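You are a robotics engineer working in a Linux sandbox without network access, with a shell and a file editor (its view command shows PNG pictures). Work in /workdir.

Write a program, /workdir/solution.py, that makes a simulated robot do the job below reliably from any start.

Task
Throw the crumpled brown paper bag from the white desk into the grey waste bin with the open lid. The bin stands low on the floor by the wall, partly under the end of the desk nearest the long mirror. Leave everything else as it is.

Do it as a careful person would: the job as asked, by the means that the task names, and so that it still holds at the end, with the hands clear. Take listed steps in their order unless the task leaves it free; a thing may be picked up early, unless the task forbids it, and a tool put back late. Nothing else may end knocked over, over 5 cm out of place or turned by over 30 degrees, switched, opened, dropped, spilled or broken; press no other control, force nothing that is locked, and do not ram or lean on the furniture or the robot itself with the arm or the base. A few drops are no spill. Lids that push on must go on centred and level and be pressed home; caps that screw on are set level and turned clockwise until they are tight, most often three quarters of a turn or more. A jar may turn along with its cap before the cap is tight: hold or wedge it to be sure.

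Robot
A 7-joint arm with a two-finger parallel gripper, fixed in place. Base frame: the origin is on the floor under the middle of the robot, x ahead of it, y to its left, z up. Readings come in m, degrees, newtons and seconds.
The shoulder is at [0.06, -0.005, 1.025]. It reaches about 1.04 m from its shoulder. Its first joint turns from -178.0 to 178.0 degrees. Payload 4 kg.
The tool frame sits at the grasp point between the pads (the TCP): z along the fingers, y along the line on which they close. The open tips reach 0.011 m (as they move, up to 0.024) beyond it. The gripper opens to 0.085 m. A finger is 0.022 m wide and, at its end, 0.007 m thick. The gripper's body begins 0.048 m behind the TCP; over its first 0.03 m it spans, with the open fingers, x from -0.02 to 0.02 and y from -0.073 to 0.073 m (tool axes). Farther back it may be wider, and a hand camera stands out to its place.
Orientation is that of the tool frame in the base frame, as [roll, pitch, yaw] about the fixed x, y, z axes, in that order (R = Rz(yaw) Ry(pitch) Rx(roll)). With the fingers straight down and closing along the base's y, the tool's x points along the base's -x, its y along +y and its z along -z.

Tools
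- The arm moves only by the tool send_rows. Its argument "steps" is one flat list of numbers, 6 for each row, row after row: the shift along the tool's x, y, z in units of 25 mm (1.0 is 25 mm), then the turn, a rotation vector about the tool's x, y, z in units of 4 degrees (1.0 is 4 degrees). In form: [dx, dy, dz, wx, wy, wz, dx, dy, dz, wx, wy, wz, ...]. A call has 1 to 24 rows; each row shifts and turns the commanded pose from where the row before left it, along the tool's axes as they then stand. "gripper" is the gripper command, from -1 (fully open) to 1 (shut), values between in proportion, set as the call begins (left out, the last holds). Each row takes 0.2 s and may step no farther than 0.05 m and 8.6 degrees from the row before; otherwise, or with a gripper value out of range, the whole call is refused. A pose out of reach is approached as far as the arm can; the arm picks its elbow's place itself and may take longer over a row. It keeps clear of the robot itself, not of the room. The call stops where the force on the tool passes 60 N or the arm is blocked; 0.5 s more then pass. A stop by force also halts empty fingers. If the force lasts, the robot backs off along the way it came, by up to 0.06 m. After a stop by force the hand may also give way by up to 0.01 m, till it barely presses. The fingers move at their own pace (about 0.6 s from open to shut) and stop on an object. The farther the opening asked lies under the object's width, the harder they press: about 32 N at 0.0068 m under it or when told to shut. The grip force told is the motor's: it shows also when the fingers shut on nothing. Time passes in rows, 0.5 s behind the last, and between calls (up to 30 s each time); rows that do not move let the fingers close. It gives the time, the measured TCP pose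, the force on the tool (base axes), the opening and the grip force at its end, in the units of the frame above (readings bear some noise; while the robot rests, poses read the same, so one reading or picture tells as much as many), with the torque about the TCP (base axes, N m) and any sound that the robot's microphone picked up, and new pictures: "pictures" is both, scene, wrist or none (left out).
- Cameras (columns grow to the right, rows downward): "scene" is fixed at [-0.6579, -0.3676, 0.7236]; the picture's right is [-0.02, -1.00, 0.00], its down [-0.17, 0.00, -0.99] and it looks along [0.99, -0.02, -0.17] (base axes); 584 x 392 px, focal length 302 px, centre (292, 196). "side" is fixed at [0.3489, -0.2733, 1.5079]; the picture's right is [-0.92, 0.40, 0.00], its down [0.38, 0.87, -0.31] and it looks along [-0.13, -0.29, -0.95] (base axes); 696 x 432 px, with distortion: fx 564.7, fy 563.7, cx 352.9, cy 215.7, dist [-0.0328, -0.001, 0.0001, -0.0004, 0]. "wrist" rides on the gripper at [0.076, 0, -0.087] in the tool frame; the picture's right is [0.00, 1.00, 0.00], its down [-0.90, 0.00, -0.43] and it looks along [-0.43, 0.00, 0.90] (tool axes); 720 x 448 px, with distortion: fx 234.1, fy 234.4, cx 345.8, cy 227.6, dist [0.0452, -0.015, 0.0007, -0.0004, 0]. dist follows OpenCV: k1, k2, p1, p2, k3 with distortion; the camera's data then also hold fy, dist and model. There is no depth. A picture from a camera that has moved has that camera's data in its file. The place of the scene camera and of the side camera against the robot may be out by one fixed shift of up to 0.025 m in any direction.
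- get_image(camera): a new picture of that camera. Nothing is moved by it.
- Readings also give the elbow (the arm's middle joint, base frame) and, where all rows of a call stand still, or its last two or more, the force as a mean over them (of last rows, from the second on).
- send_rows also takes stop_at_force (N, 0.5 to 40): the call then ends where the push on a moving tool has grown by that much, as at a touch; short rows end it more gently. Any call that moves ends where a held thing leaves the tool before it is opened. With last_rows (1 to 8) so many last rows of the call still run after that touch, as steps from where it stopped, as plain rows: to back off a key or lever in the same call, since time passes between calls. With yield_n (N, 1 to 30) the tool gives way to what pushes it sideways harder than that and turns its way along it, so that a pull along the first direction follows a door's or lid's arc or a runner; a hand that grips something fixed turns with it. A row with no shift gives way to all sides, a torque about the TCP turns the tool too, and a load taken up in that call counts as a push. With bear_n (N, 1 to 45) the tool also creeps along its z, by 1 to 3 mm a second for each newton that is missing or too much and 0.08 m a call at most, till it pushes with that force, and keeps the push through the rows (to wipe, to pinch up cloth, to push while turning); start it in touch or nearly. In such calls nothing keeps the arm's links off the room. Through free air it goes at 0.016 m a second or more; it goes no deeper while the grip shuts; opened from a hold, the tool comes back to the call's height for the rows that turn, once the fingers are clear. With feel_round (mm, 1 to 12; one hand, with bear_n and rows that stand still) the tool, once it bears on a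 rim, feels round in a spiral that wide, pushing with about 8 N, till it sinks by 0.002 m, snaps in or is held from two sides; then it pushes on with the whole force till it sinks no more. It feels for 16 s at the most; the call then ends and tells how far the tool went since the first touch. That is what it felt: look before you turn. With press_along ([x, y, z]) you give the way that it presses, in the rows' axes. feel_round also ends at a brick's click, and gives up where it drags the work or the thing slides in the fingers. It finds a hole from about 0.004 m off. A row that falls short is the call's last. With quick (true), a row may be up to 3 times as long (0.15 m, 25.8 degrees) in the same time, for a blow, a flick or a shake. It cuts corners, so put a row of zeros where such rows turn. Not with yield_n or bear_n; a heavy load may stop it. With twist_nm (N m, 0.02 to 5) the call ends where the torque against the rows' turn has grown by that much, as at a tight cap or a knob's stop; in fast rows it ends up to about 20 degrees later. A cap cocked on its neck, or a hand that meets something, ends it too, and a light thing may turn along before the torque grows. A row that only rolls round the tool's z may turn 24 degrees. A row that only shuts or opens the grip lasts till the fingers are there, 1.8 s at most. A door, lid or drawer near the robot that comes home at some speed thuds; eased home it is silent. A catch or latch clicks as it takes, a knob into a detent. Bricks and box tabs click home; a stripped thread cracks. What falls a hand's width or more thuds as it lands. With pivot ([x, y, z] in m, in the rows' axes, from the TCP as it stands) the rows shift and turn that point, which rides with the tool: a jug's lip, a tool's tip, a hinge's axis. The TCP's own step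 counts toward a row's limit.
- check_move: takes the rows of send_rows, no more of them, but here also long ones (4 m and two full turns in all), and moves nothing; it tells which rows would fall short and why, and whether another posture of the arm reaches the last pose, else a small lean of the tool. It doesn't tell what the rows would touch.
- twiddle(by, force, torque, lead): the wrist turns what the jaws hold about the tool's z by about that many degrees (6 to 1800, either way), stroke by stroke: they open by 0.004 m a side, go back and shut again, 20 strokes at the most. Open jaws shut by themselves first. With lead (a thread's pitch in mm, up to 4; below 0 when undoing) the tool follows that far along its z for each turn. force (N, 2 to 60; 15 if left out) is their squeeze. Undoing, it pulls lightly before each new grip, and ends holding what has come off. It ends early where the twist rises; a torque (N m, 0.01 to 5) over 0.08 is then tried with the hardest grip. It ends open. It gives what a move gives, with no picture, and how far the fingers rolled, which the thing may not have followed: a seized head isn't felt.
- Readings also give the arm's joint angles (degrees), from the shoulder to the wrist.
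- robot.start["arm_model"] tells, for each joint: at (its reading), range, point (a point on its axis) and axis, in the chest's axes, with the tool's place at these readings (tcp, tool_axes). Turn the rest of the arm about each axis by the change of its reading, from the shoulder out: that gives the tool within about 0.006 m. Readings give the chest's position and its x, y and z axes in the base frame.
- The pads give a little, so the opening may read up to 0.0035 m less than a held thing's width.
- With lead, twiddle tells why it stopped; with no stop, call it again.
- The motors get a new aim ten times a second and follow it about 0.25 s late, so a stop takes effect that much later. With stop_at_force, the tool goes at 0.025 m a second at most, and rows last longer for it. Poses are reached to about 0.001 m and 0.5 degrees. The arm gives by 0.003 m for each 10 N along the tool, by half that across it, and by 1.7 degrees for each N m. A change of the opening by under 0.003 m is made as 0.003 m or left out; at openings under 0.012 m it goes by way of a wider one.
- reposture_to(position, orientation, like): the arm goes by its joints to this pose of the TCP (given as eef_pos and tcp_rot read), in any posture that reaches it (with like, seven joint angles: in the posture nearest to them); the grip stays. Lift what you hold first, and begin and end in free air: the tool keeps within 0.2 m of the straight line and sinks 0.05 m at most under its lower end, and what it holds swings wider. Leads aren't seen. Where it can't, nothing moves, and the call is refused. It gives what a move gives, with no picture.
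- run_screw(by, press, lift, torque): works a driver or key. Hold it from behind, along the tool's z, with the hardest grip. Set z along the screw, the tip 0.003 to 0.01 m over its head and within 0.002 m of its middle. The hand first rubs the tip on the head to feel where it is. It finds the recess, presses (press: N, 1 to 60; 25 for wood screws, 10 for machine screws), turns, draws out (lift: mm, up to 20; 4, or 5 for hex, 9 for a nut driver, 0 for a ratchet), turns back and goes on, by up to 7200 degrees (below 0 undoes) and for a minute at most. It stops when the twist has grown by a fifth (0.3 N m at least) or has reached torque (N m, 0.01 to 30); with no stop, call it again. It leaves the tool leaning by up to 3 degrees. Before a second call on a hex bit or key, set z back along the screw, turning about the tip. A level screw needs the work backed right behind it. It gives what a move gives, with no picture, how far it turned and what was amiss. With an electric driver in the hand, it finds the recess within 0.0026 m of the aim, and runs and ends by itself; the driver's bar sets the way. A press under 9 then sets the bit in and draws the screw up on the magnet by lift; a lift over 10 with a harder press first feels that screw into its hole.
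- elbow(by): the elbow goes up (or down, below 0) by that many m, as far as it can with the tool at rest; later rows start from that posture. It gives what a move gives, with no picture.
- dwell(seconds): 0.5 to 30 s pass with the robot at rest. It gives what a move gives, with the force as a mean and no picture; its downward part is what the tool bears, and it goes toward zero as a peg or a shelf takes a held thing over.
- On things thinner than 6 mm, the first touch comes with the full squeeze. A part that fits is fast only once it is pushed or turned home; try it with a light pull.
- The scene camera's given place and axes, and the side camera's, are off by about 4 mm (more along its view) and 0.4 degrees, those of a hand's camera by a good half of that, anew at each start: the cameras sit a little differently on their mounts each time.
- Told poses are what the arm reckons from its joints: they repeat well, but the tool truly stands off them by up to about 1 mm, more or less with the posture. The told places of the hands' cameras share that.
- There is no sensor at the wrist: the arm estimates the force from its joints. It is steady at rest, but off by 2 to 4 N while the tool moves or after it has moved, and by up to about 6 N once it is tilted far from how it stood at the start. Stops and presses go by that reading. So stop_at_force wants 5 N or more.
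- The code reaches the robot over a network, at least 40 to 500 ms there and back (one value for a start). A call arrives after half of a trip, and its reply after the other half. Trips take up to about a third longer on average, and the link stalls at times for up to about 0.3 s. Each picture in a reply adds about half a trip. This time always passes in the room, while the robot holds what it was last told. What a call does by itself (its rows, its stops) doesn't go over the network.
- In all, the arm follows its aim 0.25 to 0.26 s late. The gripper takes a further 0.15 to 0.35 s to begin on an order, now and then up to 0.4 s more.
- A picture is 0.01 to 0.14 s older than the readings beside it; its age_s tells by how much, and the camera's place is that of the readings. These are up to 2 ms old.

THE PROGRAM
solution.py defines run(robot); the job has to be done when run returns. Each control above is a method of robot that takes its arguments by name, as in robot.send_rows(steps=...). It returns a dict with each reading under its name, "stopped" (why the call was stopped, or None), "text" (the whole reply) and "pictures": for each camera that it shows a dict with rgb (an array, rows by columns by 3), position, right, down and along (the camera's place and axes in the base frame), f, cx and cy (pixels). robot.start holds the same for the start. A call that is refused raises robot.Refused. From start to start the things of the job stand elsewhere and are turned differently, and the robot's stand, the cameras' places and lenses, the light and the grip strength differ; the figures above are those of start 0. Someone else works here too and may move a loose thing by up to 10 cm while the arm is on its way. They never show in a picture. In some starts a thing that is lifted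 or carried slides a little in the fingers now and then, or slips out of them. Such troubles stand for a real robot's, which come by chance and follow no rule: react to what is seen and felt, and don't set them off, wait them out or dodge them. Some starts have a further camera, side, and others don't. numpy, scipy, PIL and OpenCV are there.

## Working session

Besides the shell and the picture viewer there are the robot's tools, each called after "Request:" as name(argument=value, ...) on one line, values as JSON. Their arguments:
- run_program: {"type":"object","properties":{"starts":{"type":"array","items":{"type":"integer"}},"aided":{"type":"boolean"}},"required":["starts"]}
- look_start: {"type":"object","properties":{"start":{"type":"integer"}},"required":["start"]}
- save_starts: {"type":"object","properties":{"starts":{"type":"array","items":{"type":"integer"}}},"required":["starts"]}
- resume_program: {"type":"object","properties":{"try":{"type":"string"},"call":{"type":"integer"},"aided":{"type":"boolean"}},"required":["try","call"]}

Start 0 reads:
clock: 0.0
eef_pos: [0.3529, -0.13, 0.992]
tcp_rot: [180.0, 0.0, 180.0]
contact_force: [0.0, 0.0, 0.0]
wrist_torque: [0.0, 0.0, 0.0]
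opening: 0.085
gripper_force: 0.1
joint angles: [0.7, 5.3, 27.2, 112.1, -2.7, 63.2, -152.4]
elbow: [0.102, -0.0061, 1.444]
chest position: [-0.0001, -0.0001, 1.0248]
chest axes: [[1.0, -0.0002, 0.0], [0.0002, 1.0, 0.0], [0.0, 0.0, 1.0]]
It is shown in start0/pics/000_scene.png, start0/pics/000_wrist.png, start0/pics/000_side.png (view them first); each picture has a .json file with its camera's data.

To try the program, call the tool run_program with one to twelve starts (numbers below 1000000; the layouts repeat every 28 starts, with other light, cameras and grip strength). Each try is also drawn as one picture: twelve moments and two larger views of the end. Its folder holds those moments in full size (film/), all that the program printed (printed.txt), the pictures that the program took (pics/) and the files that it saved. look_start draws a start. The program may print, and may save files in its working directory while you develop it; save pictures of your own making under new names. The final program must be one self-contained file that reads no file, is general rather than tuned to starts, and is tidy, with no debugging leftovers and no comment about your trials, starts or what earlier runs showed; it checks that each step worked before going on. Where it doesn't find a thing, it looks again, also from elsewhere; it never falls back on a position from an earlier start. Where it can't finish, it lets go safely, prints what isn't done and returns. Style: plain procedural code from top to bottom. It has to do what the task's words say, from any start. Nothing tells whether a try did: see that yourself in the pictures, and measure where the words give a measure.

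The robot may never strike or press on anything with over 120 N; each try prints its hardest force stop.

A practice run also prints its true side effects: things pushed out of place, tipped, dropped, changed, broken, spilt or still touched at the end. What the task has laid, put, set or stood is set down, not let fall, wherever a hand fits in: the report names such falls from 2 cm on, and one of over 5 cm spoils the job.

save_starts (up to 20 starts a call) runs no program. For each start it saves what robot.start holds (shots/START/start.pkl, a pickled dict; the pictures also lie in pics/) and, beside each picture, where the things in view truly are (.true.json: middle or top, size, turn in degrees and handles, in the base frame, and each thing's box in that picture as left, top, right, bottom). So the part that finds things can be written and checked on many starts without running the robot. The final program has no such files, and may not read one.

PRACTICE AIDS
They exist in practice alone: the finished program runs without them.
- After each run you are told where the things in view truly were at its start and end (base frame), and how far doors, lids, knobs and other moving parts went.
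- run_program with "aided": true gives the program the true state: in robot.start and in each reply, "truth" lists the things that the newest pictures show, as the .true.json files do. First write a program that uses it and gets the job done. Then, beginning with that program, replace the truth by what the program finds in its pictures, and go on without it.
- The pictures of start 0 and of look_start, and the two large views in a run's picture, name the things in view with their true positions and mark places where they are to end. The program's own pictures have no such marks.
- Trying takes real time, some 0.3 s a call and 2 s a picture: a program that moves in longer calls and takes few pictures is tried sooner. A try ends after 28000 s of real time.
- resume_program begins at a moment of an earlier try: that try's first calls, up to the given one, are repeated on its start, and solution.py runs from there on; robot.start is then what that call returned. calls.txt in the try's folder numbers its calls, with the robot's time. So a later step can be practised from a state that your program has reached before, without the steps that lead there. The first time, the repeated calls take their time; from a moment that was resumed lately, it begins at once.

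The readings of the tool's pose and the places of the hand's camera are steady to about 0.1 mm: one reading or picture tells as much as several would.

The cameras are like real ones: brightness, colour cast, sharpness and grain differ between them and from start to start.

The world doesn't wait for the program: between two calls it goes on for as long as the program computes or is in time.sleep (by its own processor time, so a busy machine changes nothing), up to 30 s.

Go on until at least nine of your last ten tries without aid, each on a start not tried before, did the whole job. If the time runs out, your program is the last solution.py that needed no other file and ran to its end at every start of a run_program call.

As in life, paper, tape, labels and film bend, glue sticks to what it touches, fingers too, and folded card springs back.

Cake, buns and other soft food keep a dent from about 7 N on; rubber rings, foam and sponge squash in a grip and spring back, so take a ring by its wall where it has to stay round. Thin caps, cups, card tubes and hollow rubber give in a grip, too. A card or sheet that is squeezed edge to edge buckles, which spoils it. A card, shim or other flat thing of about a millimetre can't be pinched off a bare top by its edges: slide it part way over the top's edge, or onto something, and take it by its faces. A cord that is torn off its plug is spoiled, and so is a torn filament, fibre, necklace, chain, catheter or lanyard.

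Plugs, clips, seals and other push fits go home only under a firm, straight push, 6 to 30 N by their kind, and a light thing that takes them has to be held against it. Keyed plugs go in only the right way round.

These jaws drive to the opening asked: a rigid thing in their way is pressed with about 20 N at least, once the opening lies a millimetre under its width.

```bash
cd /workdir; ls -laR . | head -50; cat start0/pics/*.json; nproc; python3 -V; pip list 2>/dev/null
```

```text
.:
total 16
drwxr-xr-x  4 agent agent 4096 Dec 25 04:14 .
drwxr-xr-x 22 root  root  4096 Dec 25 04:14 ..
drwxr-xr-x  2 agent agent 4096 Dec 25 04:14 pics
drwxr-xr-x  3 agent agent 4096 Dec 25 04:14 start0

./pics:
total 8
drwxr-xr-x 2 agent agent 4096 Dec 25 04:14 .
drwxr-xr-x 4 agent agent 4096 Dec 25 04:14 ..

./start0:
total 12
drwxr-xr-x 3 agent agent 4096 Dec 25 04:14 .
drwxr-xr-x 4 agent agent 4096 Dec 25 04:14 ..
drwxr-xr-x 2 agent agent 4096 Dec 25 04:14 pics

./start0/pics:
total 1132
drwxr-xr-x 2 agent agent   4096 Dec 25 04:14 .
drwxr-xr-x 3 agent agent   4096 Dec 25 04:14 ..
-rw-r--r-- 1 agent agent    199 Jan  1  1970 000_scene.json
-rw-r--r-- 1 agent agent 290177 Jan  1  1970 000_scene.png
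-rw-r--r-- 1 agent agent    278 Jan  1  1970 000_side.json
-rw-r--r-- 1 agent agent 445824 Jan  1  1970 000_side.png
-rw-r--r-- 1 agent agent    275 Jan  1  1970 000_wrist.json
-rw-r--r-- 1 agent agent 397581 Jan  1  1970 000_wrist.png
{"position": [-0.6579, -0.3676, 0.7236], "right": [-0.0213, -0.9998, 0.0], "down": [-0.1689, 0.0036, -0.9856], "along": [0.9854, -0.021, -0.169], "f": 302.2, "cx": 292.0, "cy": 196.0, "age_s": 0.056}{"position": [0.3489, -0.2733, 1.5079], "right": [-0.9153, 0.4027, 0.0], "down": [0.3823, 0.8688, -0.3148], "along": [-0.1268, -0.2881, -0.9492], "f": 564.7, "cx": 352.9, "cy": 215.7, "fy": 563.7, "dist": [-0.0328, -0.001, 0.0001, -0.0004, 0], "model": "radial", "age_s": 0.052}{"position": [0.2785, -0.1285, 1.0792], "right": [0.0022, 1.0, 0.0008], "down": [0.9031, -0.0023, 0.4295], "along": [0.4295, -0.0002, -0.9031], "f": 234.1, "cx": 345.8, "cy": 227.6, "fy": 234.4, "dist": [0.0452, -0.015, 0.0007, -0.0004, 0], "model": "radial", "age_s": 0.046}2
Python 3.13.15
```

View /workdir/start0/pics/000_scene.png

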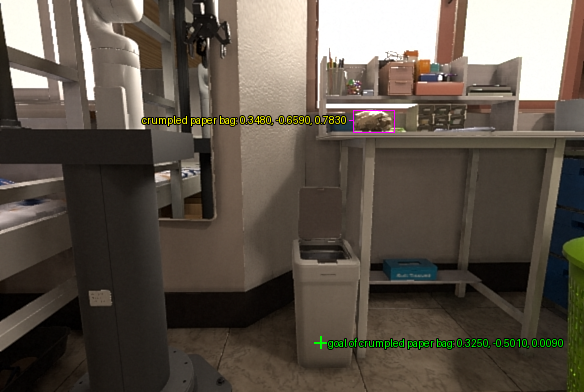

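View /workdir/start0/pics/000_wrist.png

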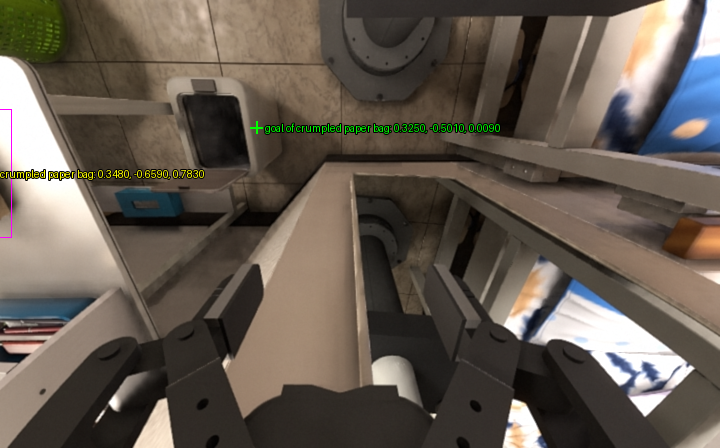

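View /workdir/start0/pics/000_side.png

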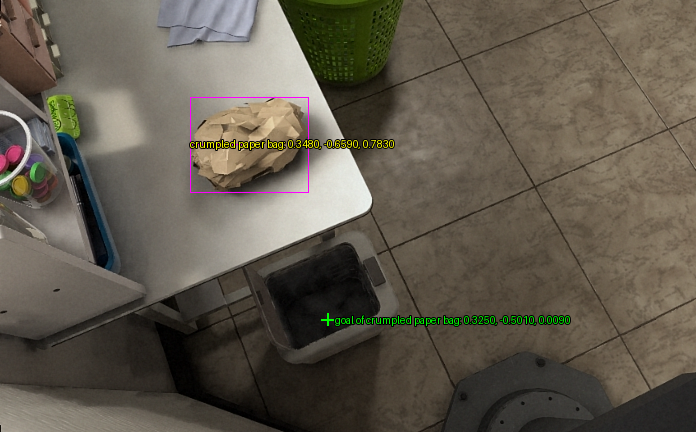

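Request:
save_starts(starts=[0,1,2,3,4,5,6,7,8,9,10,11,12,13])

```text
shots/0: start.pkl, pics/000_scene.true.json, pics/000_wrist.true.json, pics/000_side.true.json
shots/1: start.pkl, pics/000_scene.true.json, pics/000_wrist.true.json, pics/000_side.true.json
shots/2: start.pkl, pics/000_scene.true.json, pics/000_wrist.true.json, pics/000_side.true.json
shots/3: start.pkl, pics/000_scene.true.json, pics/000_wrist.true.json, pics/000_side.true.json
shots/4: start.pkl, pics/000_scene.true.json, pics/000_wrist.true.json, pics/000_side.true.json
shots/5: start.pkl, pics/000_scene.true.json, pics/000_wrist.true.json, pics/000_side.true.json
shots/6: start.pkl, pics/000_scene.true.json, pics/000_wrist.true.json, pics/000_side.true.json
shots/7: start.pkl, pics/000_scene.true.json, pics/000_wrist.true.json, pics/000_side.true.json
shots/8: start.pkl, pics/000_scene.true.json, pics/000_wrist.true.json, pics/000_side.true.json
shots/9: start.pkl, pics/000_scene.true.json, pics/000_wrist.true.json, pics/000_side.true.json
shots/10: start.pkl, pics/000_scene.true.json, pics/000_wrist.true.json, pics/000_side.true.json
shots/11: start.pkl, pics/000_scene.true.json, pics/000_wrist.true.json, pics/000_side.true.json
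shots/12: start.pkl, pics/000_scene.true.json, pics/000_wrist.true.json, pics/000_side.true.json
shots/13: start.pkl, pics/000_scene.true.json, pics/000_wrist.true.json, pics/000_side.true.json
```

```bash
cd /workdir; ls -R shots/0 shots/1; cat shots/0/pics/*.true.json; echo; python3 -c "
import pickle
s=pickle.load(open('shots/0/start.pkl','rb'))
for k,v in s.items():
    if k=='pictures':
        for c,p in v.items(): print(c,{a:(b if a!='rgb' else (b.shape,b.dtype)) for a,b in p.items()})
    else: print(k,repr(v))
"
```

```text
shots/0:
pics
start.pkl

shots/0/pics:
000_scene.json
000_scene.png
000_scene.true.json
000_side.json
000_side.png
000_side.true.json
000_wrist.json
000_wrist.png
000_wrist.true.json

shots/1:
pics
start.pkl

shots/1/pics:
000_scene.json
000_scene.png
000_scene.true.json
000_side.json
000_side.png
000_side.true.json
000_wrist.json
000_wrist.png
000_wrist.true.json
{"time_s": 0.0, "things": [{"name": "crumpled paper bag", "centre": [0.348, -0.659, 0.783], "corners": [[0.42, -0.681, 0.778], [0.412, -0.612, 0.78], [0.278, -0.635, 0.795], [0.279, -0.696, 0.784]], "top_z": 0.824, "box": [353, 110, 394, 132]}, {"name": "grey waste bin", "top": [0.325, -0.501, 0.009], "size": [0.15, 0.19], "yaw": -90.0}]}{"time_s": 0.0, "things": [{"name": "crumpled paper bag", "centre": [0.348, -0.659, 0.783], "corners": [[0.42, -0.681, 0.778], [0.412, -0.612, 0.78], [0.278, -0.635, 0.795], [0.279, -0.696, 0.784]], "top_z": 0.824, "box": [190, 97, 308, 192]}, {"name": "grey waste bin", "top": [0.325, -0.501, 0.009], "size": [0.15, 0.19], "yaw": -90.0}]}{"time_s": 0.0, "things": [{"name": "crumpled paper bag", "centre": [0.348, -0.659, 0.783], "corners": [[0.42, -0.681, 0.778], [0.412, -0.612, 0.78], [0.278, -0.635, 0.795], [0.279, -0.696, 0.784]], "top_z": 0.824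, "box": [-64, 109, 11, 237]}, {"name": "grey waste bin", "top": [0.325, -0.501, 0.009], "size": [0.15, 0.19], "yaw": -90.0}]}
stopped None
text 'clock: 0.0\neef_pos: [0.3529, -0.13, 0.992]\ntcp_rot: [180.0, 0.0, 180.0]\ncontact_force: [0.0, 0.0, 0.0]\nwrist_torque: [0.0, 0.0, 0.0]\nopening: 0.085\ngripper_force: 0.1\njoint angles: [0.7, 5.3, 27.2, 112.1, -2.7, 63.2, -152.4]\nelbow: [0.102, -0.0061, 1.444]\nchest position: [-0.0001, -0.0001, 1.0248]\nchest axes: [[1.0, -0.0002, 0.0], [0.0002, 1.0, 0.0], [0.0, 0.0, 1.0]]'
clock 0.0
eef_pos [0.3529, -0.13, 0.992]
tcp_rot [180.0, 0.0, 180.0]
contact_force [0.0, 0.0, 0.0]
wrist_torque [0.0, 0.0, 0.0]
opening 0.085
gripper_force 0.1
joint angles [0.7, 5.3, 27.2, 112.1, -2.7, 63.2, -152.4]
elbow [0.102, -0.0061, 1.444]
chest position [-0.0001, -0.0001, 1.0248]
chest axes [[1.0, -0.0002, 0.0], [0.0002, 1.0, 0.0], [0.0, 0.0, 1.0]]
scene {'position': array([-0.6579, -0.3676,  0.7236]), 'right': array([-0.0213, -0.9998,  0.    ]), 'down': array([-0.1689,  0.0036, -0.9856]), 'along': array([ 0.9854, -0.021 , -0.169 ]), 'f': 302.2, 'cx': 292.0, 'cy': 196.0, 'age_s': 0.056, 'rgb': ((392, 584, 3), dtype('uint8'))}
wrist {'position': array([ 0.2785, -0.1285,  1.0792]), 'right': array([2.2e-03, 1.0e+00, 8.0e-04]), 'down': array([ 0.9031, -0.0023,  0.4295]), 'along': array([ 4.295e-01, -2.000e-04, -9.031e-01]), 'f': 234.1, 'cx': 345.8, 'cy': 227.6, 'fy': 234.4, 'dist': array([ 0.0452, -0.015 ,  0.0007, -0.0004,  0.    ]), 'model': 'radial', 'age_s': 0.046, 'rgb': ((448, 720, 3), dtype('uint8'))}
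side {'position': array([ 0.3489, -0.2733,  1.5079]), 'right': array([-0.9153,  0.4027,  0.    ]), 'down': array([ 0.3823,  0.8688, -0.3148]), 'along': array([-0.1268, -0.2881, -0.9492]), 'f': 564.7, 'cx': 352.9, 'cy': 215.7, 'fy': 563.7, 'dist': array([-0.0328, -0.001 ,  0.0001, -0.0004,  0.    ]), 'model': 'radial', 'age_s': 0.052, 'rgb': ((432, 696, 3), dtype('uint8'))}
arm_model {'at': [0.67, 5.26, 27.22, 112.14, -2.69, 63.23, -152.37], 'range': [[-175.0, 175.0], [-126.0, 126.0], [-175.0, 175.0], [2.0, 145.0], [-175.0, 175.0], [-117.0, 117.0], [-175.0, 175.0]], 'point': [[0.06, 0.0, -0.1284], [0.0601, -0.0054, 0.0], [0.0794, -0.0115, 0.2095], [0.1015, -0.0056, 0.4187], [0.2692, -0.0863, 0.3245], [0.353, -0.13, 0.2767], [0.353, -0.1298, 0.1093]], 'axis': [[0.0, 0.0, 1.0], [-0.0116, 0.9999, 0.0], [-0.0917, -0.0011, -0.9958], [0.445, 0.8945, -0.0419], [-0.7906, 0.4145, 0.4508], [0.4643, 0.8857, 0.0], [0.0005, -0.0002, 1.0]], 'slides': [False, False, False, False, False, False, False], 'tcp': [0.3529, -0.1298, -0.0328], 'tool_axes': [[-1.0, 0.0006, 0.0005], [0.0006, 1.0, 0.0002], [-0.0005, 0.0002, -1.0]]}
```

```bash
cd /workdir; python3 -c "
import pickle,json,glob
for i in range(14):
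    s=pickle.load(open(f'shots/{i}/start.pkl','rb'))
    print(i,s['eef_pos'],s['tcp_rot'],s.get('chest position'),list(s['pictures']))
    for c,p in s['pictures'].items(): print('   ',c,p['rgb'].shape,p['position'],p['along'],p['f'])
    print('   ',open(f'shots/{i}/pics/000_scene.true.json').read())
"; python3 -c "import scipy,cv2,numpy,PIL; print(scipy.__version__,cv2.__version__,numpy.__version__)"; python3 -c "import matplotlib"
```

```text
0 [0.3529, -0.13, 0.992] [180.0, 0.0, 180.0] [-0.0001, -0.0001, 1.0248] ['scene', 'wrist', 'side']
    scene (392, 584, 3) [-0.6579 -0.3676  0.7236] [ 0.9854 -0.021  -0.169 ] 302.2
    wrist (448, 720, 3) [ 0.2785 -0.1285  1.0792] [ 4.295e-01 -2.000e-04 -9.031e-01] 234.1
    side (432, 696, 3) [ 0.3489 -0.2733  1.5079] [-0.1268 -0.2881 -0.9492] 564.7
    {"time_s": 0.0, "things": [{"name": "crumpled paper bag", "centre": [0.348, -0.659, 0.783], "corners": [[0.42, -0.681, 0.778], [0.412, -0.612, 0.78], [0.278, -0.635, 0.795], [0.279, -0.696, 0.784]], "top_z": 0.824, "box": [353, 110, 394, 132]}, {"name": "grey waste bin", "top": [0.325, -0.501, 0.009], "size": [0.15, 0.19], "yaw": -90.0}]}
1 [0.0682, -0.4545, 1.0017] [-180.0, 0.0, 179.9] [-0.0001, 0.0001, 1.0249] ['scene', 'wrist', 'side']
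    scene (392, 584, 3) [-0.8916 -1.7165  0.9154] [ 0.6792  0.7069 -0.1973] 538.5
    wrist (448, 720, 3) [-0.0091 -0.4559  1.0888] [ 0.4292  0.     -0.9032] 234.1
    side (432, 696, 3) [ 0.256  -0.397   1.5153] [ 0.0885 -0.1275 -0.9879] 564.7
    {"time_s": 0.0, "things": [{"name": "crumpled paper bag", "centre": [0.398, -0.659, 0.783], "corners": [[0.47, -0.681, 0.778], [0.462, -0.612, 0.78], [0.328, -0.635, 0.795], [0.329, -0.696, 0.784]], "top_z": 0.824, "box": [331, 111, 378, 138]}, {"name": "grey waste bin", "top": [0.366, -0.501, 0.009], "size": [0.15, 0.19], "yaw": -90.0}]}
2 [0.3639, -0.0964, 1.017] [-179.9, 0.1, -180.0] [0.0, 0.0001, 1.0249] ['scene', 'wrist', 'side']
    scene (392, 584, 3) [-1.3047 -0.1627  1.0001] [ 0.9598 -0.1151 -0.2559] 538.0
    wrist (448, 720, 3) [ 0.2861 -0.0958  1.1045] [ 0.4312 -0.0018 -0.9022] 234.1
    side (432, 696, 3) [ 0.3007 -0.2754  1.5192] [ 0.0052 -0.2925 -0.9563] 564.7
    {"time_s": 0.0, "things": [{"name": "crumpled paper bag", "centre": [0.398, -0.659, 0.783], "corners": [[0.47, -0.681, 0.778], [0.462, -0.612, 0.78], [0.328, -0.635, 0.795], [0.329, -0.696, 0.784]], "top_z": 0.824, "box": [362, 103, 403, 129]}, {"name": "grey waste bin", "top": [0.401, -0.501, 0.009], "size": [0.15, 0.19], "yaw": -90.0}]}
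3 [0.3611, -0.1056, 0.9723] [-179.9, 0.0, -179.9] [0.0, 0.0, 1.025] ['scene', 'wrist', 'side']
    scene (392, 584, 3) [-0.534  -0.235   0.8814] [ 0.9514 -0.1286 -0.2798] 324.7
    wrist (448, 720, 3) [ 0.2867 -0.1043  1.0596] [ 0.4329 -0.001  -0.9015] 234.1
    side (432, 696, 3) [ 0.1279 -0.3363  1.4981] [ 0.3491 -0.0228 -0.9368] 564.7
    {"time_s": 0.0, "things": [{"name": "crumpled paper bag", "centre": [0.398, -0.659, 0.783], "corners": [[0.47, -0.681, 0.778], [0.462, -0.612, 0.78], [0.328, -0.635, 0.795], [0.329, -0.696, 0.784]], "top_z": 0.824, "box": [364, 118, 414, 147]}, {"name": "grey waste bin", "top": [0.478, -0.501, 0.009], "size": [0.15, 0.19], "yaw": -90.0}]}
4 [0.0564, -0.5134, 0.9396] [-179.9, 0.1, 179.9] [0.0001, 0.0, 1.0249] ['scene', 'wrist', 'side']
    scene (392, 584, 3) [-0.2009 -1.3307  0.7232] [ 0.5135  0.8482 -0.13  ] 320.8
    wrist (448, 720, 3) [-0.0196 -0.5113  1.0267] [ 0.4323 -0.0027 -0.9017] 234.1
    side (432, 696, 3) [ 0.2658 -0.3426  1.5355] [-0.0224 -0.1793 -0.9835] 564.7
    {"time_s": 0.0, "things": [{"name": "crumpled paper bag", "centre": [0.398, -0.659, 0.783], "corners": [[0.47, -0.681, 0.778], [0.462, -0.612, 0.78], [0.328, -0.635, 0.795], [0.329, -0.696, 0.784]], "top_z": 0.824, "box": [318, 113, 375, 139]}, {"name": "grey waste bin", "top": [0.5, -0.501, 0.009], "size": [0.15, 0.19], "yaw": -90.0}]}
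5 [0.2526, -0.3554, 0.9964] [180.0, 0.0, 180.0] [0.0001, -0.0, 1.0249] ['scene', 'wrist', 'side']
    scene (392, 584, 3) [-0.6023 -0.48    0.786 ] [ 0.9781  0.011  -0.2077] 303.7
    wrist (448, 720, 3) [ 0.1765 -0.354   1.0838] [ 0.4298 -0.0018 -0.903 ] 234.1
    side (432, 696, 3) [ 0.1111 -0.3762  1.4723] [ 0.2976 -0.1621 -0.9408] 564.7
    {"time_s": 0.0, "things": [{"name": "crumpled paper bag", "centre": [0.348, -0.659, 0.783], "corners": [[0.42, -0.681, 0.778], [0.412, -0.612, 0.78], [0.278, -0.635, 0.795], [0.279, -0.696, 0.784]], "top_z": 0.824, "box": [336, 117, 377, 142]}, {"name": "grey waste bin", "top": [0.393, -0.501, 0.009], "size": [0.15, 0.19], "yaw": -90.0}, {"name": "orange pencil", "centre": [0.602, -0.553, 0.995], "size": [0.008, 0.007, 0.182], "yaw": -90.0, "tilt": 6, "foot_top_z": [0.904, 1.086], "box": [314, 45, 318, 96]}, {"name": "black ballpoint pen", "centre": [0.597, -0.57, 0.968], "size": [0.009, 0.009, 0.128], "yaw": -90.0, "tilt": 6, "foot_top_z": [0.904, 1.032], "box": [320, 61, 323, 98]}, {"name": "blue ballpoint pen", "centre": [0.598, -0.584, 0.974], "size": [0.009, 0.009, 0.14], "yaw": -90.0, "tilt": 6, "foot_top_z": [0.904, 1.044], "box": [323, 57, 328, 96]}, {"name": "green game counter", "centre": [0.562, -0.628, 0.95], "size": [0.022, 0.021, 0.007], "yaw": -128.0, "tilt": 96, "foot_top_z": [0.935, 0.965]}, {"name": "yellow highlighter", "centre": [0.621, -0.557, 0.979], "size": [0.014, 0.014, 0.15], "yaw": -90.0, "tilt": 0, "foot_top_z": [0.904, 1.054], "box": [315, 56, 319, 98]}, {"name": "pink game counter", "centre": [0.572, -0.629, 0.938], "size": [0.022, 0.021, 0.007], "yaw": -82.0, "tilt": 21, "foot_top_z": [0.93, 0.947]}, {"name": "yellow game counter", "centre": [0.584, -0.623, 0.946], "size": [0.022, 0.021, 0.007], "yaw":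 -82.0, "tilt": 29, "foot_top_z": [0.936, 0.956]}, {"name": "pen cup", "centre": [0.62, -0.573, 0.954], "size": [0.072, 0.072, 0.108], "yaw": -90.0, "tilt": 0, "foot_top_z": [0.9, 1.008], "box": [312, 67, 331, 98]}, {"name": "pink game counter", "centre": [0.579, -0.627, 0.924], "size": [0.022, 0.021, 0.007], "yaw": -83.0, "tilt": 15, "foot_top_z": [0.917, 0.931]}, {"name": "red game counter", "centre": [0.57, -0.636, 0.914], "size": [0.022, 0.021, 0.007], "yaw": -89.0, "tilt": 12, "foot_top_z": [0.907, 0.92]}, {"name": "black ballpoint pen", "centre": [0.614, -0.597, 0.979], "size": [0.009, 0.009, 0.15], "yaw": -90.0, "tilt": 6, "foot_top_z": [0.904, 1.054], "box": [325, 56, 332, 98]}, {"name": "green game counter", "centre": [0.59, -0.626, 0.934], "size": [0.022, 0.021, 0.007], "yaw": -83.0, "tilt": 20, "foot_top_z": [0.926, 0.943]}, {"name": "orange game counter", "centre": [0.583, -0.629, 0.907], "size": [0.022, 0.021, 0.007], "yaw": -90.0, "tilt": 0, "foot_top_z": [0.904, 0.911]}, {"name": "clear plastic cup", "centre": [0.583, -0.641, 0.95], "size": [0.08, 0.078, 0.1], "yaw": -90.0, "tilt": 0, "foot_top_z": [0.9, 1.0], "box": [330, 67, 353, 98]}]}
6 [0.069, -0.4543, 0.9441] [-180.0, 0.0, -180.0] [0.0002, -0.0001, 1.0248] ['scene', 'wrist', 'side']
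    scene (392, 584, 3) [-0.3143 -1.1903  0.8664] [ 0.6212  0.7452 -0.2426] 332.1
    wrist (448, 720, 3) [-0.0077 -0.4562  1.0312] [ 4.303e-01  1.000e-04 -9.027e-01] 234.1
    side (432, 696, 3) [ 0.3688 -0.2932  1.5177] [-0.157  -0.2183 -0.9632] 564.7
    {"time_s": 0.0, "things": [{"name": "crumpled paper bag", "centre": [0.348, -0.659, 0.783], "corners": [[0.42, -0.681, 0.778], [0.412, -0.612, 0.78], [0.278, -0.635, 0.795], [0.279, -0.696, 0.784]], "top_z": 0.824, "box": [332, 124, 391, 158]}, {"name": "grey waste bin", "top": [0.462, -0.501, 0.009], "size": [0.15, 0.19], "yaw": -90.0}]}
7 [0.2817, -0.3807, 1.0189] [-180.0, 0.0, 180.0] [-0.0001, 0.0001, 1.0248] ['scene', 'wrist', 'side']
    scene (392, 584, 3) [-0.5888 -0.4062  0.7823] [ 0.9775 -0.0713 -0.1984] 307.4
    wrist (448, 720, 3) [ 0.205  -0.3824  1.1059] [ 0.4317  0.0027 -0.902 ] 234.1
    side (432, 696, 3) [ 0.4134 -0.3798  1.5049] [-0.1399 -0.1655 -0.9762] 564.7
    {"time_s": 0.0, "things": [{"name": "crumpled paper bag", "centre": [0.348, -0.659, 0.783], "corners": [[0.42, -0.681, 0.778], [0.412, -0.612, 0.78], [0.278, -0.635, 0.795], [0.279, -0.696, 0.784]], "top_z": 0.824, "box": [336, 116, 380, 141]}, {"name": "grey waste bin", "top": [0.437, -0.501, 0.009], "size": [0.15, 0.19], "yaw": -90.0}, {"name": "orange pencil", "centre": [0.602, -0.553, 0.995], "size": [0.008, 0.007, 0.182], "yaw": -90.0, "tilt": 6, "foot_top_z": [0.904, 1.086], "box": [309, 43, 314, 94]}, {"name": "black ballpoint pen", "centre": [0.597, -0.57, 0.968], "size": [0.009, 0.009, 0.128], "yaw": -90.0, "tilt": 6, "foot_top_z": [0.904, 1.032], "box": [315, 59, 318, 94]}, {"name": "blue ballpoint pen", "centre": [0.598, -0.584, 0.974], "size": [0.009, 0.009, 0.14], "yaw": -90.0, "tilt": 6, "foot_top_z": [0.904, 1.044], "box": [318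, 56, 323, 97]}, {"name": "green game counter", "centre": [0.562, -0.628, 0.95], "size": [0.022, 0.021, 0.007], "yaw": -128.0, "tilt": 96, "foot_top_z": [0.935, 0.965]}, {"name": "yellow highlighter", "centre": [0.621, -0.557, 0.979], "size": [0.014, 0.014, 0.15], "yaw": -90.0, "tilt": 0, "foot_top_z": [0.904, 1.054], "box": [310, 54, 314, 95]}, {"name": "pink game counter", "centre": [0.572, -0.629, 0.938], "size": [0.022, 0.021, 0.007], "yaw": -82.0, "tilt": 21, "foot_top_z": [0.93, 0.947]}, {"name": "yellow game counter", "centre": [0.584, -0.623, 0.946], "size": [0.022, 0.021, 0.007], "yaw": -82.0, "tilt": 29, "foot_top_z": [0.936, 0.956]}, {"name": "pen cup", "centre": [0.62, -0.573, 0.954], "size": [0.072, 0.072, 0.108], "yaw": -90.0, "tilt": 0, "foot_top_z": [0.9, 1.008], "box": [307, 66, 326, 97]}, {"name": "purple game counter", "centre": [0.567, -0.647, 0.943], "size": [0.022, 0.021, 0.007], "yaw": -77.0, "tilt": 27, "foot_top_z": [0.933, 0.952]}, {"name": "pink game counter", "centre": [0.579, -0.627, 0.924], "size": [0.022, 0.021, 0.007], "yaw": -83.0, "tilt": 15, "foot_top_z": [0.917, 0.931]}, {"name": "black ballpoint pen", "centre": [0.614, -0.597, 0.979], "size": [0.009, 0.009, 0.15], "yaw": -90.0, "tilt": 6, "foot_top_z": [0.904, 1.054], "box": [320, 54, 327, 97]}, {"name": "red game counter", "centre": [0.57, -0.636, 0.914], "size": [0.022, 0.021, 0.007], "yaw": -89.0, "tilt": 12, "foot_top_z": [0.907, 0.92]}, {"name": "green highlighter", "centre": [0.634, -0.564, 0.974], "size": [0.014, 0.014, 0.14], "yaw": -90.0, "tilt": 0, "foot_top_z": [0.904, 1.044]}, {"name": "green game counter", "centre": [0.59, -0.626, 0.934], "size": [0.022, 0.021, 0.007], "yaw": -83.0, "tilt": 20, "foot_top_z": [0.926, 0.943]}]}
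8 [0.5004, -0.0765, 0.9904] [180.0, 0.0, 180.0] [-0.0001, 0.0001, 1.0248] ['scene', 'wrist', 'side']
    scene (392, 584, 3) [ 0.3564 -1.6649  0.8359] [ 0.1503  0.9765 -0.1546] 538.5
    wrist (448, 720, 3) [ 0.4263 -0.0779  1.0776] [ 4.307e-01  8.000e-04 -9.025e-01] 234.1
    side (432, 696, 3) [0.4329 0.055  1.4807] [ 0.2507 -0.1395 -0.958 ] 564.7
    {"time_s": 0.0, "things": [{"name": "crumpled paper bag", "centre": [0.783, -0.078, 0.783], "corners": [[0.849, -0.043, 0.778], [0.795, 0.0, 0.78], [0.716, -0.111, 0.795], [0.76, -0.153, 0.784]], "top_z": 0.824, "box": [332, 111, 376, 137]}, {"name": "grey waste bin", "top": [0.678, 0.041, 0.009], "size": [0.15, 0.19], "yaw": -45.0}, {"name": "green game counter", "centre": [0.913, 0.095, 0.95], "size": [0.022, 0.021, 0.007], "yaw": -83.0, "tilt": 96, "foot_top_z": [0.935, 0.965]}]}
9 [0.3828, -0.2547, 0.9454] [179.9, 0.1, 180.0] [0.0001, -0.0, 1.0246] ['scene', 'wrist', 'side']
    scene (392, 584, 3) [-1.3174 -0.7183  0.9144] [ 0.9674  0.1482 -0.2056] 535.5
    wrist (448, 720, 3) [ 0.3072 -0.2536  1.0324] [ 4.321e-01  4.000e-04 -9.019e-01] 234.1
    side (432, 696, 3) [ 0.3271 -0.279   1.4971] [-0.0935 -0.2769 -0.9563] 564.7
    {"time_s": 0.0, "things": [{"name": "crumpled paper bag", "centre": [0.348, -0.659, 0.783], "corners": [[0.42, -0.681, 0.778], [0.412, -0.612, 0.78], [0.278, -0.635, 0.795], [0.279, -0.696, 0.784]], "top_z": 0.824, "box": [332, 111, 368, 138]}, {"name": "grey waste bin", "top": [0.427, -0.501, 0.009], "size": [0.15, 0.19], "yaw": -90.0}, {"name": "orange pencil", "centre": [0.602, -0.553, 0.995], "size": [0.008, 0.007, 0.182], "yaw": -90.0, "tilt": 6, "foot_top_z": [0.904, 1.086], "box": [321, 31, 326, 79]}, {"name": "black ballpoint pen", "centre": [0.597, -0.57, 0.968], "size": [0.009, 0.009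, 0.128], "yaw": -90.0, "tilt": 6, "foot_top_z": [0.904, 1.032], "box": [326, 47, 330, 85]}, {"name": "yellow highlighter", "centre": [0.621, -0.557, 0.979], "size": [0.014, 0.014, 0.15], "yaw": -90.0, "tilt": 0, "foot_top_z": [0.904, 1.054], "box": [323, 41, 327, 85]}, {"name": "blue ballpoint pen", "centre": [0.598, -0.584, 0.974], "size": [0.009, 0.009, 0.14], "yaw": -90.0, "tilt": 6, "foot_top_z": [0.904, 1.044], "box": [330, 43, 335, 84]}, {"name": "pen cup", "centre": [0.62, -0.573, 0.954], "size": [0.072, 0.072, 0.108], "yaw": -90.0, "tilt": 0, "foot_top_z": [0.9, 1.008], "box": [319, 54, 340, 86]}, {"name": "black ballpoint pen", "centre": [0.614, -0.597, 0.979], "size": [0.009, 0.009, 0.15], "yaw": -90.0, "tilt": 6, "foot_top_z": [0.904, 1.054], "box": [333, 41, 340, 84]}, {"name": "green game counter", "centre": [0.562, -0.628, 0.95], "size": [0.022, 0.021, 0.007], "yaw": -128.0, "tilt": 96, "foot_top_z": [0.935, 0.965]}, {"name": "pink game counter", "centre": [0.572, -0.629, 0.938], "size": [0.022, 0.021, 0.007], "yaw": -82.0, "tilt": 21, "foot_top_z": [0.93, 0.947]}, {"name": "yellow game counter", "centre": [0.584, -0.623, 0.946], "size": [0.022, 0.021, 0.007], "yaw": -82.0, "tilt": 29, "foot_top_z": [0.936, 0.956]}, {"name": "pink game counter", "centre": [0.579, -0.627, 0.924], "size": [0.022, 0.021, 0.007], "yaw": -83.0, "tilt": 15, "foot_top_z": [0.917, 0.931]}, {"name": "green game counter", "centre": [0.59, -0.626, 0.934], "size": [0.022, 0.021, 0.007], "yaw": -83.0, "tilt": 20, "foot_top_z": [0.926, 0.943]}, {"name": "orange game counter", "centre": [0.583, -0.629, 0.907], "size": [0.022, 0.021, 0.007], "yaw": -90.0, "tilt": 0, "foot_top_z": [0.904, 0.911]}, {"name": "red game counter", "centre": [0.57, -0.636, 0.914], "size": [0.022, 0.021, 0.007],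 "yaw": -89.0, "tilt": 12, "foot_top_z": [0.907, 0.92]}, {"name": "yellow game counter", "centre": [0.567, -0.64, 0.93], "size": [0.022, 0.021, 0.007], "yaw": -88.0, "tilt": 21, "foot_top_z": [0.922, 0.938]}]}
10 [0.011, -0.4356, 1.0294] [-179.9, -0.1, 180.0] [-0.0, 0.0, 1.0249] ['scene', 'wrist', 'side']
    scene (392, 584, 3) [-1.4379 -0.8603  0.9018] [ 0.9562  0.2189 -0.1941] 538.5
    wrist (448, 720, 3) [-0.0647 -0.437   1.1167] [ 0.4281 -0.0029 -0.9038] 234.1
    side (432, 696, 3) [ 0.1945 -0.3903  1.5208] [ 0.0869 -0.1238 -0.9885] 564.7
    {"time_s": 0.0, "things": [{"name": "crumpled paper bag", "centre": [0.298, -0.659, 0.783], "corners": [[0.37, -0.681, 0.778], [0.362, -0.612, 0.78], [0.228, -0.635, 0.795], [0.229, -0.696, 0.784]], "top_z": 0.824, "box": [341, 116, 375, 141]}, {"name": "grey waste bin", "top": [0.337, -0.501, 0.009], "size": [0.15, 0.19], "yaw": -90.0}]}
11 [0.3245, -0.1903, 0.9918] [180.0, 0.0, 180.0] [0.0001, 0.0, 1.0247] ['scene', 'wrist', 'side']
    scene (392, 584, 3) [-0.6513 -0.3136  0.7019] [ 0.9863 -0.1076 -0.1251] 307.4
    wrist (448, 720, 3) [ 0.2507 -0.1898  1.0794] [ 0.4311 -0.0015 -0.9023] 234.1
    side (432, 696, 3) [ 0.2274 -0.305   1.5126] [ 0.0378 -0.2559 -0.966 ] 564.7
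    {"time_s": 0.0, "things": [{"name": "crumpled paper bag", "centre": [0.298, -0.659, 0.783], "corners": [[0.37, -0.681, 0.778], [0.362, -0.612, 0.78], [0.228, -0.635, 0.795], [0.229, -0.696, 0.784]], "top_z": 0.824, "box": [346, 116, 390, 137]}, {"name": "grey waste bin", "top": [0.406, -0.501, 0.009], "size": [0.15, 0.19], "yaw": -90.0}, {"name": "orange pencil", "centre": [0.552, -0.553, 0.995], "size": [0.008, 0.007, 0.182], "yaw": -90.0, "tilt": 6, "foot_top_z": [0.904, 1.086], "box": [317, 53, 321, 101]}, {"name": "black ballpoint pen", "centre": [0.547, -0.57, 0.968], "size": [0.009, 0.009, 0.128], "yaw": -90.0, "tilt": 6, "foot_top_z": [0.904, 1.032], "box": [323, 68, 326, 102]}, {"name": "yellow highlighter", "centre": [0.57, -0.557, 0.979], "size": [0.014, 0.014, 0.15], "yaw": -90.0, "tilt": 0, "foot_top_z": [0.904, 1.054]}]}
12 [0.4053, -0.3182, 1.0276] [-180.0, 0.0, 180.0] [-0.0001, 0.0, 1.025] ['scene', 'wrist', 'side']
    scene (392, 584, 3) [-0.5071 -1.8389  1.1064] [ 0.523   0.7959 -0.3051] 538.5
    wrist (448, 720, 3) [ 0.3293 -0.3162  1.1151] [ 0.4305  0.0018 -0.9026] 234.1
    side (432, 696, 3) [ 0.487  -0.4885  1.5139] [-0.217  -0.0168 -0.976 ] 564.7
    {"time_s": 0.0, "things": [{"name": "crumpled paper bag", "centre": [0.398, -0.659, 0.783], "corners": [[0.47, -0.681, 0.778], [0.462, -0.612, 0.78], [0.328, -0.635, 0.795], [0.329, -0.696, 0.784]], "top_z": 0.824, "box": [297, 124, 352, 157]}, {"name": "grey waste bin", "top": [0.511, -0.501, 0.009], "size": [0.15, 0.19], "yaw": -90.0}, {"name": "orange pencil", "centre": [0.652, -0.553, 0.995], "size": [0.008, 0.007, 0.182], "yaw": -90.0, "tilt": 6, "foot_top_z": [0.904, 1.086], "box": [370, 27, 374, 82]}, {"name": "black ballpoint pen", "centre": [0.647, -0.57, 0.968], "size": [0.009, 0.009, 0.128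], "yaw": -90.0, "tilt": 6, "foot_top_z": [0.904, 1.032], "box": [373, 46, 377, 87]}, {"name": "yellow highlighter", "centre": [0.67, -0.557, 0.979], "size": [0.014, 0.014, 0.15], "yaw": -90.0, "tilt": 0, "foot_top_z": [0.904, 1.054], "box": [376, 38, 382, 88]}, {"name": "blue ballpoint pen", "centre": [0.648, -0.584, 0.974], "size": [0.009, 0.009, 0.14], "yaw": -90.0, "tilt": 6, "foot_top_z": [0.904, 1.044], "box": [377, 42, 381, 88]}, {"name": "green highlighter", "centre": [0.683, -0.565, 0.974], "size": [0.014, 0.014, 0.14], "yaw": -90.0, "tilt": 0, "foot_top_z": [0.904, 1.044], "box": [381, 41, 386, 74]}, {"name": "pen cup", "centre": [0.67, -0.573, 0.954], "size": [0.072, 0.072, 0.108], "yaw": -90.0, "tilt": 0, "foot_top_z": [0.9, 1.008], "box": [370, 53, 395, 90]}, {"name": "green game counter", "centre": [0.612, -0.628, 0.95], "size": [0.022, 0.021, 0.007], "yaw": -128.0, "tilt": 96, "foot_top_z": [0.935, 0.965]}, {"name": "black ballpoint pen", "centre": [0.664, -0.597, 0.979], "size": [0.009, 0.009, 0.15], "yaw": -90.0, "tilt": 6, "foot_top_z": [0.904, 1.054], "box": [383, 38, 390, 74]}, {"name": "white ballpoint pen", "centre": [0.682, -0.595, 0.978], "size": [0.009, 0.009, 0.148], "yaw": -90.0, "tilt": 6, "foot_top_z": [0.904, 1.052], "box": [387, 39, 395, 71]}, {"name": "yellow game counter", "centre": [0.617, -0.64, 0.93], "size": [0.022, 0.021, 0.007], "yaw": -88.0, "tilt": 21, "foot_top_z": [0.922, 0.938]}, {"name": "purple game counter", "centre": [0.616, -0.647, 0.943], "size": [0.022, 0.021, 0.007], "yaw": -77.0, "tilt": 27, "foot_top_z": [0.933, 0.952], "box": [381, 75, 388, 81]}, {"name": "clear plastic cup", "centre": [0.633, -0.642, 0.95], "size": [0.08, 0.078, 0.1], "yaw": -90.0, "tilt": 0, "foot_top_z": [0.9, 1.0], "box": [374, 57, 402, 93]}, {"name":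 "yellow game counter", "centre": [0.622, -0.652, 0.919], "size": [0.022, 0.021, 0.007], "yaw": -89.0, "tilt": 28, "foot_top_z": [0.909, 0.929]}, {"name": "pink game counter", "centre": [0.632, -0.66, 0.949], "size": [0.022, 0.021, 0.007], "yaw": -82.0, "tilt": 18, "foot_top_z": [0.941, 0.957]}]}
13 [-0.0411, -0.4578, 0.9935] [-180.0, 0.0, -180.0] [-0.0001, 0.0001, 1.0248] ['scene', 'wrist', 'side']
    scene (392, 584, 3) [-1.4597 -0.7943  0.8255] [ 0.9761  0.165  -0.1413] 538.5
    wrist (448, 720, 3) [-0.1151 -0.459   1.0807] [ 4.301e-01  1.000e-04 -9.028e-01] 234.1
    side (432, 696, 3) [ 0.3616 -0.4879  1.5699] [-0.2174 -0.0231 -0.9758] 427.9
    {"time_s": 0.0, "things": [{"name": "crumpled paper bag", "centre": [0.398, -0.659, 0.783], "corners": [[0.47, -0.681, 0.778], [0.462, -0.612, 0.78], [0.328, -0.635, 0.795], [0.329, -0.696, 0.784]], "top_z": 0.824, "box": [331, 118, 363, 140]}, {"name": "grey waste bin", "top": [0.509, -0.501, 0.009], "size": [0.15, 0.19], "yaw": -90.0}]}
1.16.1 4.12.0 2.3.5Traceback (most recent call last):
  File "<string>", line 1, in <module>
    import matplotlib
ModuleNotFoundError: No module named 'matplotlib'
```

Request:
save_starts(starts=[14,15,16,17,18,19,20,21,22,23,24,25,26,27])

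```text
shots/14: start.pkl, pics/000_scene.true.json, pics/000_wrist.true.json, pics/000_side.true.json
shots/15: start.pkl, pics/000_scene.true.json, pics/000_wrist.true.json, pics/000_side.true.json
shots/16: start.pkl, pics/000_scene.true.json, pics/000_wrist.true.json, pics/000_side.true.json
shots/17: start.pkl, pics/000_scene.true.json, pics/000_wrist.true.json, pics/000_side.true.json
shots/18: start.pkl, pics/000_scene.true.json, pics/000_wrist.true.json, pics/000_side.true.json
shots/19: start.pkl, pics/000_scene.true.json, pics/000_wrist.true.json, pics/000_side.true.json
shots/20: start.pkl, pics/000_scene.true.json, pics/000_wrist.true.json, pics/000_side.true.json
shots/21: start.pkl, pics/000_scene.true.json, pics/000_wrist.true.json, pics/000_side.true.json
shots/22: start.pkl, pics/000_scene.true.json, pics/000_wrist.true.json, pics/000_side.true.json
shots/23: start.pkl, pics/000_scene.true.json, pics/000_wrist.true.json, pics/000_side.true.json
shots/24: start.pkl, pics/000_scene.true.json, pics/000_wrist.true.json, pics/000_side.true.json
shots/25: start.pkl, pics/000_scene.true.json, pics/000_wrist.true.json, pics/000_side.true.json
shots/26: start.pkl, pics/000_scene.true.json, pics/000_wrist.true.json, pics/000_side.true.json
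shots/27: start.pkl, pics/000_scene.true.json, pics/000_wrist.true.json, pics/000_side.true.json
```

```bash
cd /workdir; cat > summ.py <<'E'
import pickle,json,glob,sys,cv2,numpy as np,os
ids=sorted(int(x) for x in os.listdir('shots'))
for i in ids:
    s=pickle.load(open(f'shots/{i}/start.pkl','rb'))
    T={}
    for f in glob.glob(f'shots/{i}/pics/*.true.json'):
        for t in json.load(open(f))['things']: T[t['name']]=t
    b=T.get('crumpled paper bag');w=T.get('grey waste bin')
    c=np.array(b['corners']);d=c[0]+c[1]-c[2]-c[3]
    print(i,s['eef_pos'],list(s['pictures']),'bag',b['centre'],round(np.degrees(np.arctan2(d[1],d[0]))),'bin',w and w['top'],w and w['yaw'], s['joint angles'])
for cam in ['scene','wrist','side']:
  for part in range(2):
    ims=[]
    for i in range(part*14,part*14+14):
        f=f'shots/{i}/pics/000_{cam}.png'
        im=cv2.resize(cv2.imread(f),(480,310),interpolation=cv2.INTER_AREA) if os.path.exists(f) else np.zeros((310,480,3),np.uint8)
        cv2.putText(im,str(i),(5,25),0,0.9,(0,255,255),2);ims.append(im)
    ims+= [ims[0]*0]*2
    cv2.imwrite(f'pics/m_{cam}{part}.jpg',np.vstack([np.hstack(ims[k:k+4]) for k in range(0,16,4)]))
E
python3 summ.py
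```

```text
0 [0.3529, -0.13, 0.992] ['scene', 'wrist', 'side'] bag [0.348, -0.659, 0.783] 8 bin [0.325, -0.501, 0.009] -90.0 [0.7, 5.3, 27.2, 112.1, -2.7, 63.2, -152.4]
1 [0.0682, -0.4545, 1.0017] ['scene', 'wrist', 'side'] bag [0.398, -0.659, 0.783] 8 bin [0.366, -0.501, 0.009] -90.0 [-89.0, 22.0, 0.2, 87.2, -0.1, 70.8, -90.8]
2 [0.3639, -0.0964, 1.017] ['scene', 'wrist', 'side'] bag [0.398, -0.659, 0.783] 8 bin [0.401, -0.501, 0.009] -90.0 [-135.9, -39.2, -73.4, 106.9, -37.4, 86.9, -110.7]
3 [0.3611, -0.1056, 0.9723] ['scene', 'wrist', 'side'] bag [0.398, -0.659, 0.783] 8 bin [0.478, -0.501, 0.009] -90.0 [41.0, 12.2, 72.0, 115.7, -13.2, 61.1, -142.9]
4 [0.0564, -0.5134, 0.9396] ['scene', 'wrist', 'side'] bag [0.398, -0.659, 0.783] 8 bin [0.5, -0.501, 0.009] -90.0 [-90.4, 32.6, 0.3, 81.9, -0.3, 65.4, -89.3]
5 [0.2526, -0.3554, 0.9964] ['scene', 'wrist', 'side'] bag [0.348, -0.659, 0.783] 8 bin [0.393, -0.501, 0.009] -90.0 [-62.2, 15.9, -0.6, 97.2, 0.2, 66.9, -118.4]
6 [0.069, -0.4543, 0.9441] ['scene', 'wrist', 'side'] bag [0.348, -0.659, 0.783] 8 bin [0.462, -0.501, 0.009] -90.0 [-88.7, 25.2, 0.5, 93.7, -0.2, 61.1, -90.8]
7 [0.2817, -0.3807, 1.0189] ['scene', 'wrist', 'side'] bag [0.348, -0.659, 0.783] 8 bin [0.437, -0.501, 0.009] -90.0 [-59.8, 19.5, 0.3, 87.7, -0.2, 72.8, -119.9]
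8 [0.5004, -0.0765, 0.9904] ['scene', 'wrist', 'side'] bag [0.783, -0.078, 0.783] 53 bin [0.678, 0.041, 0.009] -45.0 [20.0, 25.2, 44.5, 91.3, -18.4, 71.1, -152.2]
9 [0.3828, -0.2547, 0.9454] ['scene', 'wrist', 'side'] bag [0.348, -0.659, 0.783] 8 bin [0.427, -0.501, 0.009] -90.0 [-26.5, 20.1, 16.1, 102.2, -6.5, 58.6, -134.9]
10 [0.011, -0.4356, 1.0294] ['scene', 'wrist', 'side'] bag [0.298, -0.659, 0.783] 8 bin [0.337, -0.501, 0.009] -90.0 [-96.3, 18.7, 0.3, 86.9, 0.0, 74.3, -83.4]
11 [0.3245, -0.1903, 0.9918] ['scene', 'wrist', 'side'] bag [0.298, -0.659, 0.783] 8 bin [0.406, -0.501, 0.009] -90.0 [-16.7, 5.9, 21.4, 111.2, -2.4, 63.3, -141.0]
12 [0.4053, -0.3182, 1.0276] ['scene', 'wrist', 'side'] bag [0.398, -0.659, 0.783] 8 bin [0.511, -0.501, 0.009] -90.0 [-38.1, 22.9, 7.1, 81.1, -2.8, 76.2, -134.7]
13 [-0.0411, -0.4578, 0.9935] ['scene', 'wrist', 'side'] bag [0.398, -0.659, 0.783] 8 bin [0.509, -0.501, 0.009] -90.0 [-102.3, 24.2, 0.5, 85.4, -0.2, 70.4, -77.2]
14 [-0.0563, -0.4609, 1.0304] ['scene', 'wrist', 'side'] bag [0.348, -0.659, 0.783] 8 bin [0.467, -0.501, 0.009] -90.0 [-91.6, 24.0, 19.6, 79.8, -8.0, 77.6, -68.6]
15 [-0.0129, -0.4594, 1.0258] ['scene', 'wrist', 'side'] bag [0.348, -0.659, 0.783] 8 bin [0.364, -0.501, 0.009] -90.0 [-99.1, 22.5, 0.2, 82.0, -0.2, 75.6, -80.7]
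16 [0.0448, -0.461, 0.9352] ['scene', 'wrist', 'side'] bag [0.398, -0.609, 0.783] 8 bin [0.402, -0.451, 0.009] -90.0 [-91.7, 26.5, 0.5, 93.3, -0.2, 60.1, -87.7]
17 [0.0535, -0.419, 1.0068] ['scene', 'wrist', 'side'] bag [0.298, -0.659, 0.783] 8 bin [0.365, -0.501, 0.009] -90.0 [-89.2, 17.2, 2.4, 93.3, -0.7, 69.6, -88.2]
18 [0.2083, -0.5016, 0.9375] ['scene', 'wrist', 'side'] bag [0.348, -0.659, 0.783] 8 bin [0.459, -0.501, 0.009] -90.0 [-68.7, 33.9, 8.2, 80.1, -4.9, 66.2, -102.5]
19 [0.0378, -0.4591, 0.9597] ['scene', 'wrist', 'side'] bag [0.398, -0.659, 0.783] 8 bin [0.446, -0.501, 0.009] -90.0 [-91.5, 24.7, 2.1, 91.3, -1.0, 63.9, -86.1]
20 [0.3322, -0.3334, 1.0022] ['scene', 'wrist', 'side'] bag [0.298, -0.659, 0.783] 8 bin [0.326, -0.501, 0.009] -90.0 [-49.8, 18.9, 1.5, 91.8, -0.5, 69.3, -128.6]
21 [0.2159, -0.4065, 1.0138] ['scene', 'wrist', 'side'] bag [0.398, -0.659, 0.783] 8 bin [0.371, -0.501, 0.009] -90.0 [-67.1, 18.9, 2.9, 89.5, -1.0, 71.6, -109.8]
22 [0.2732, -0.4269, 0.9725] ['scene', 'wrist', 'side'] bag [0.348, -0.659, 0.783] 8 bin [0.421, -0.501, 0.009] -90.0 [-63.7, 26.3, -0.1, 86.1, 0.1, 67.5, -116.5]
23 [0.328, -0.1846, 1.0384] ['scene', 'wrist', 'side'] bag [0.348, -0.659, 0.783] 8 bin [0.42, -0.501, 0.009] -90.0 [-16.5, 3.2, 19.4, 104.9, -1.1, 72.0, -143.8]
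24 [0.3703, -0.0698, 0.9733] ['scene', 'wrist', 'side'] bag [0.398, -0.609, 0.783] 8 bin [0.443, -0.451, 0.009] -90.0 [55.5, 25.8, 93.8, 115.9, -27.8, 68.4, -130.3]
25 [0.4313, -0.1895, 0.987] ['scene', 'wrist', 'side'] bag [0.398, -0.659, 0.783] 8 bin [0.486, -0.501, 0.009] -90.0 [0.2, 19.9, 37.3, 97.2, -12.9, 67.3, -139.5]
26 [-0.0947, -0.4744, 1.0001] ['scene', 'wrist', 'side'] bag [0.348, -0.659, 0.783] 8 bin [0.346, -0.501, 0.009] -90.0 [-96.5, 28.3, 19.2, 78.6, -9.4, 74.6, -64.0]
27 [0.3323, -0.1612, 0.9203] ['scene', 'wrist', 'side'] bag [0.298, -0.659, 0.783] 8 bin [0.388, -0.501, 0.009] -90.0 [-7.7, 11.3, 27.2, 121.1, -6.8, 49.0, -141.0]
```

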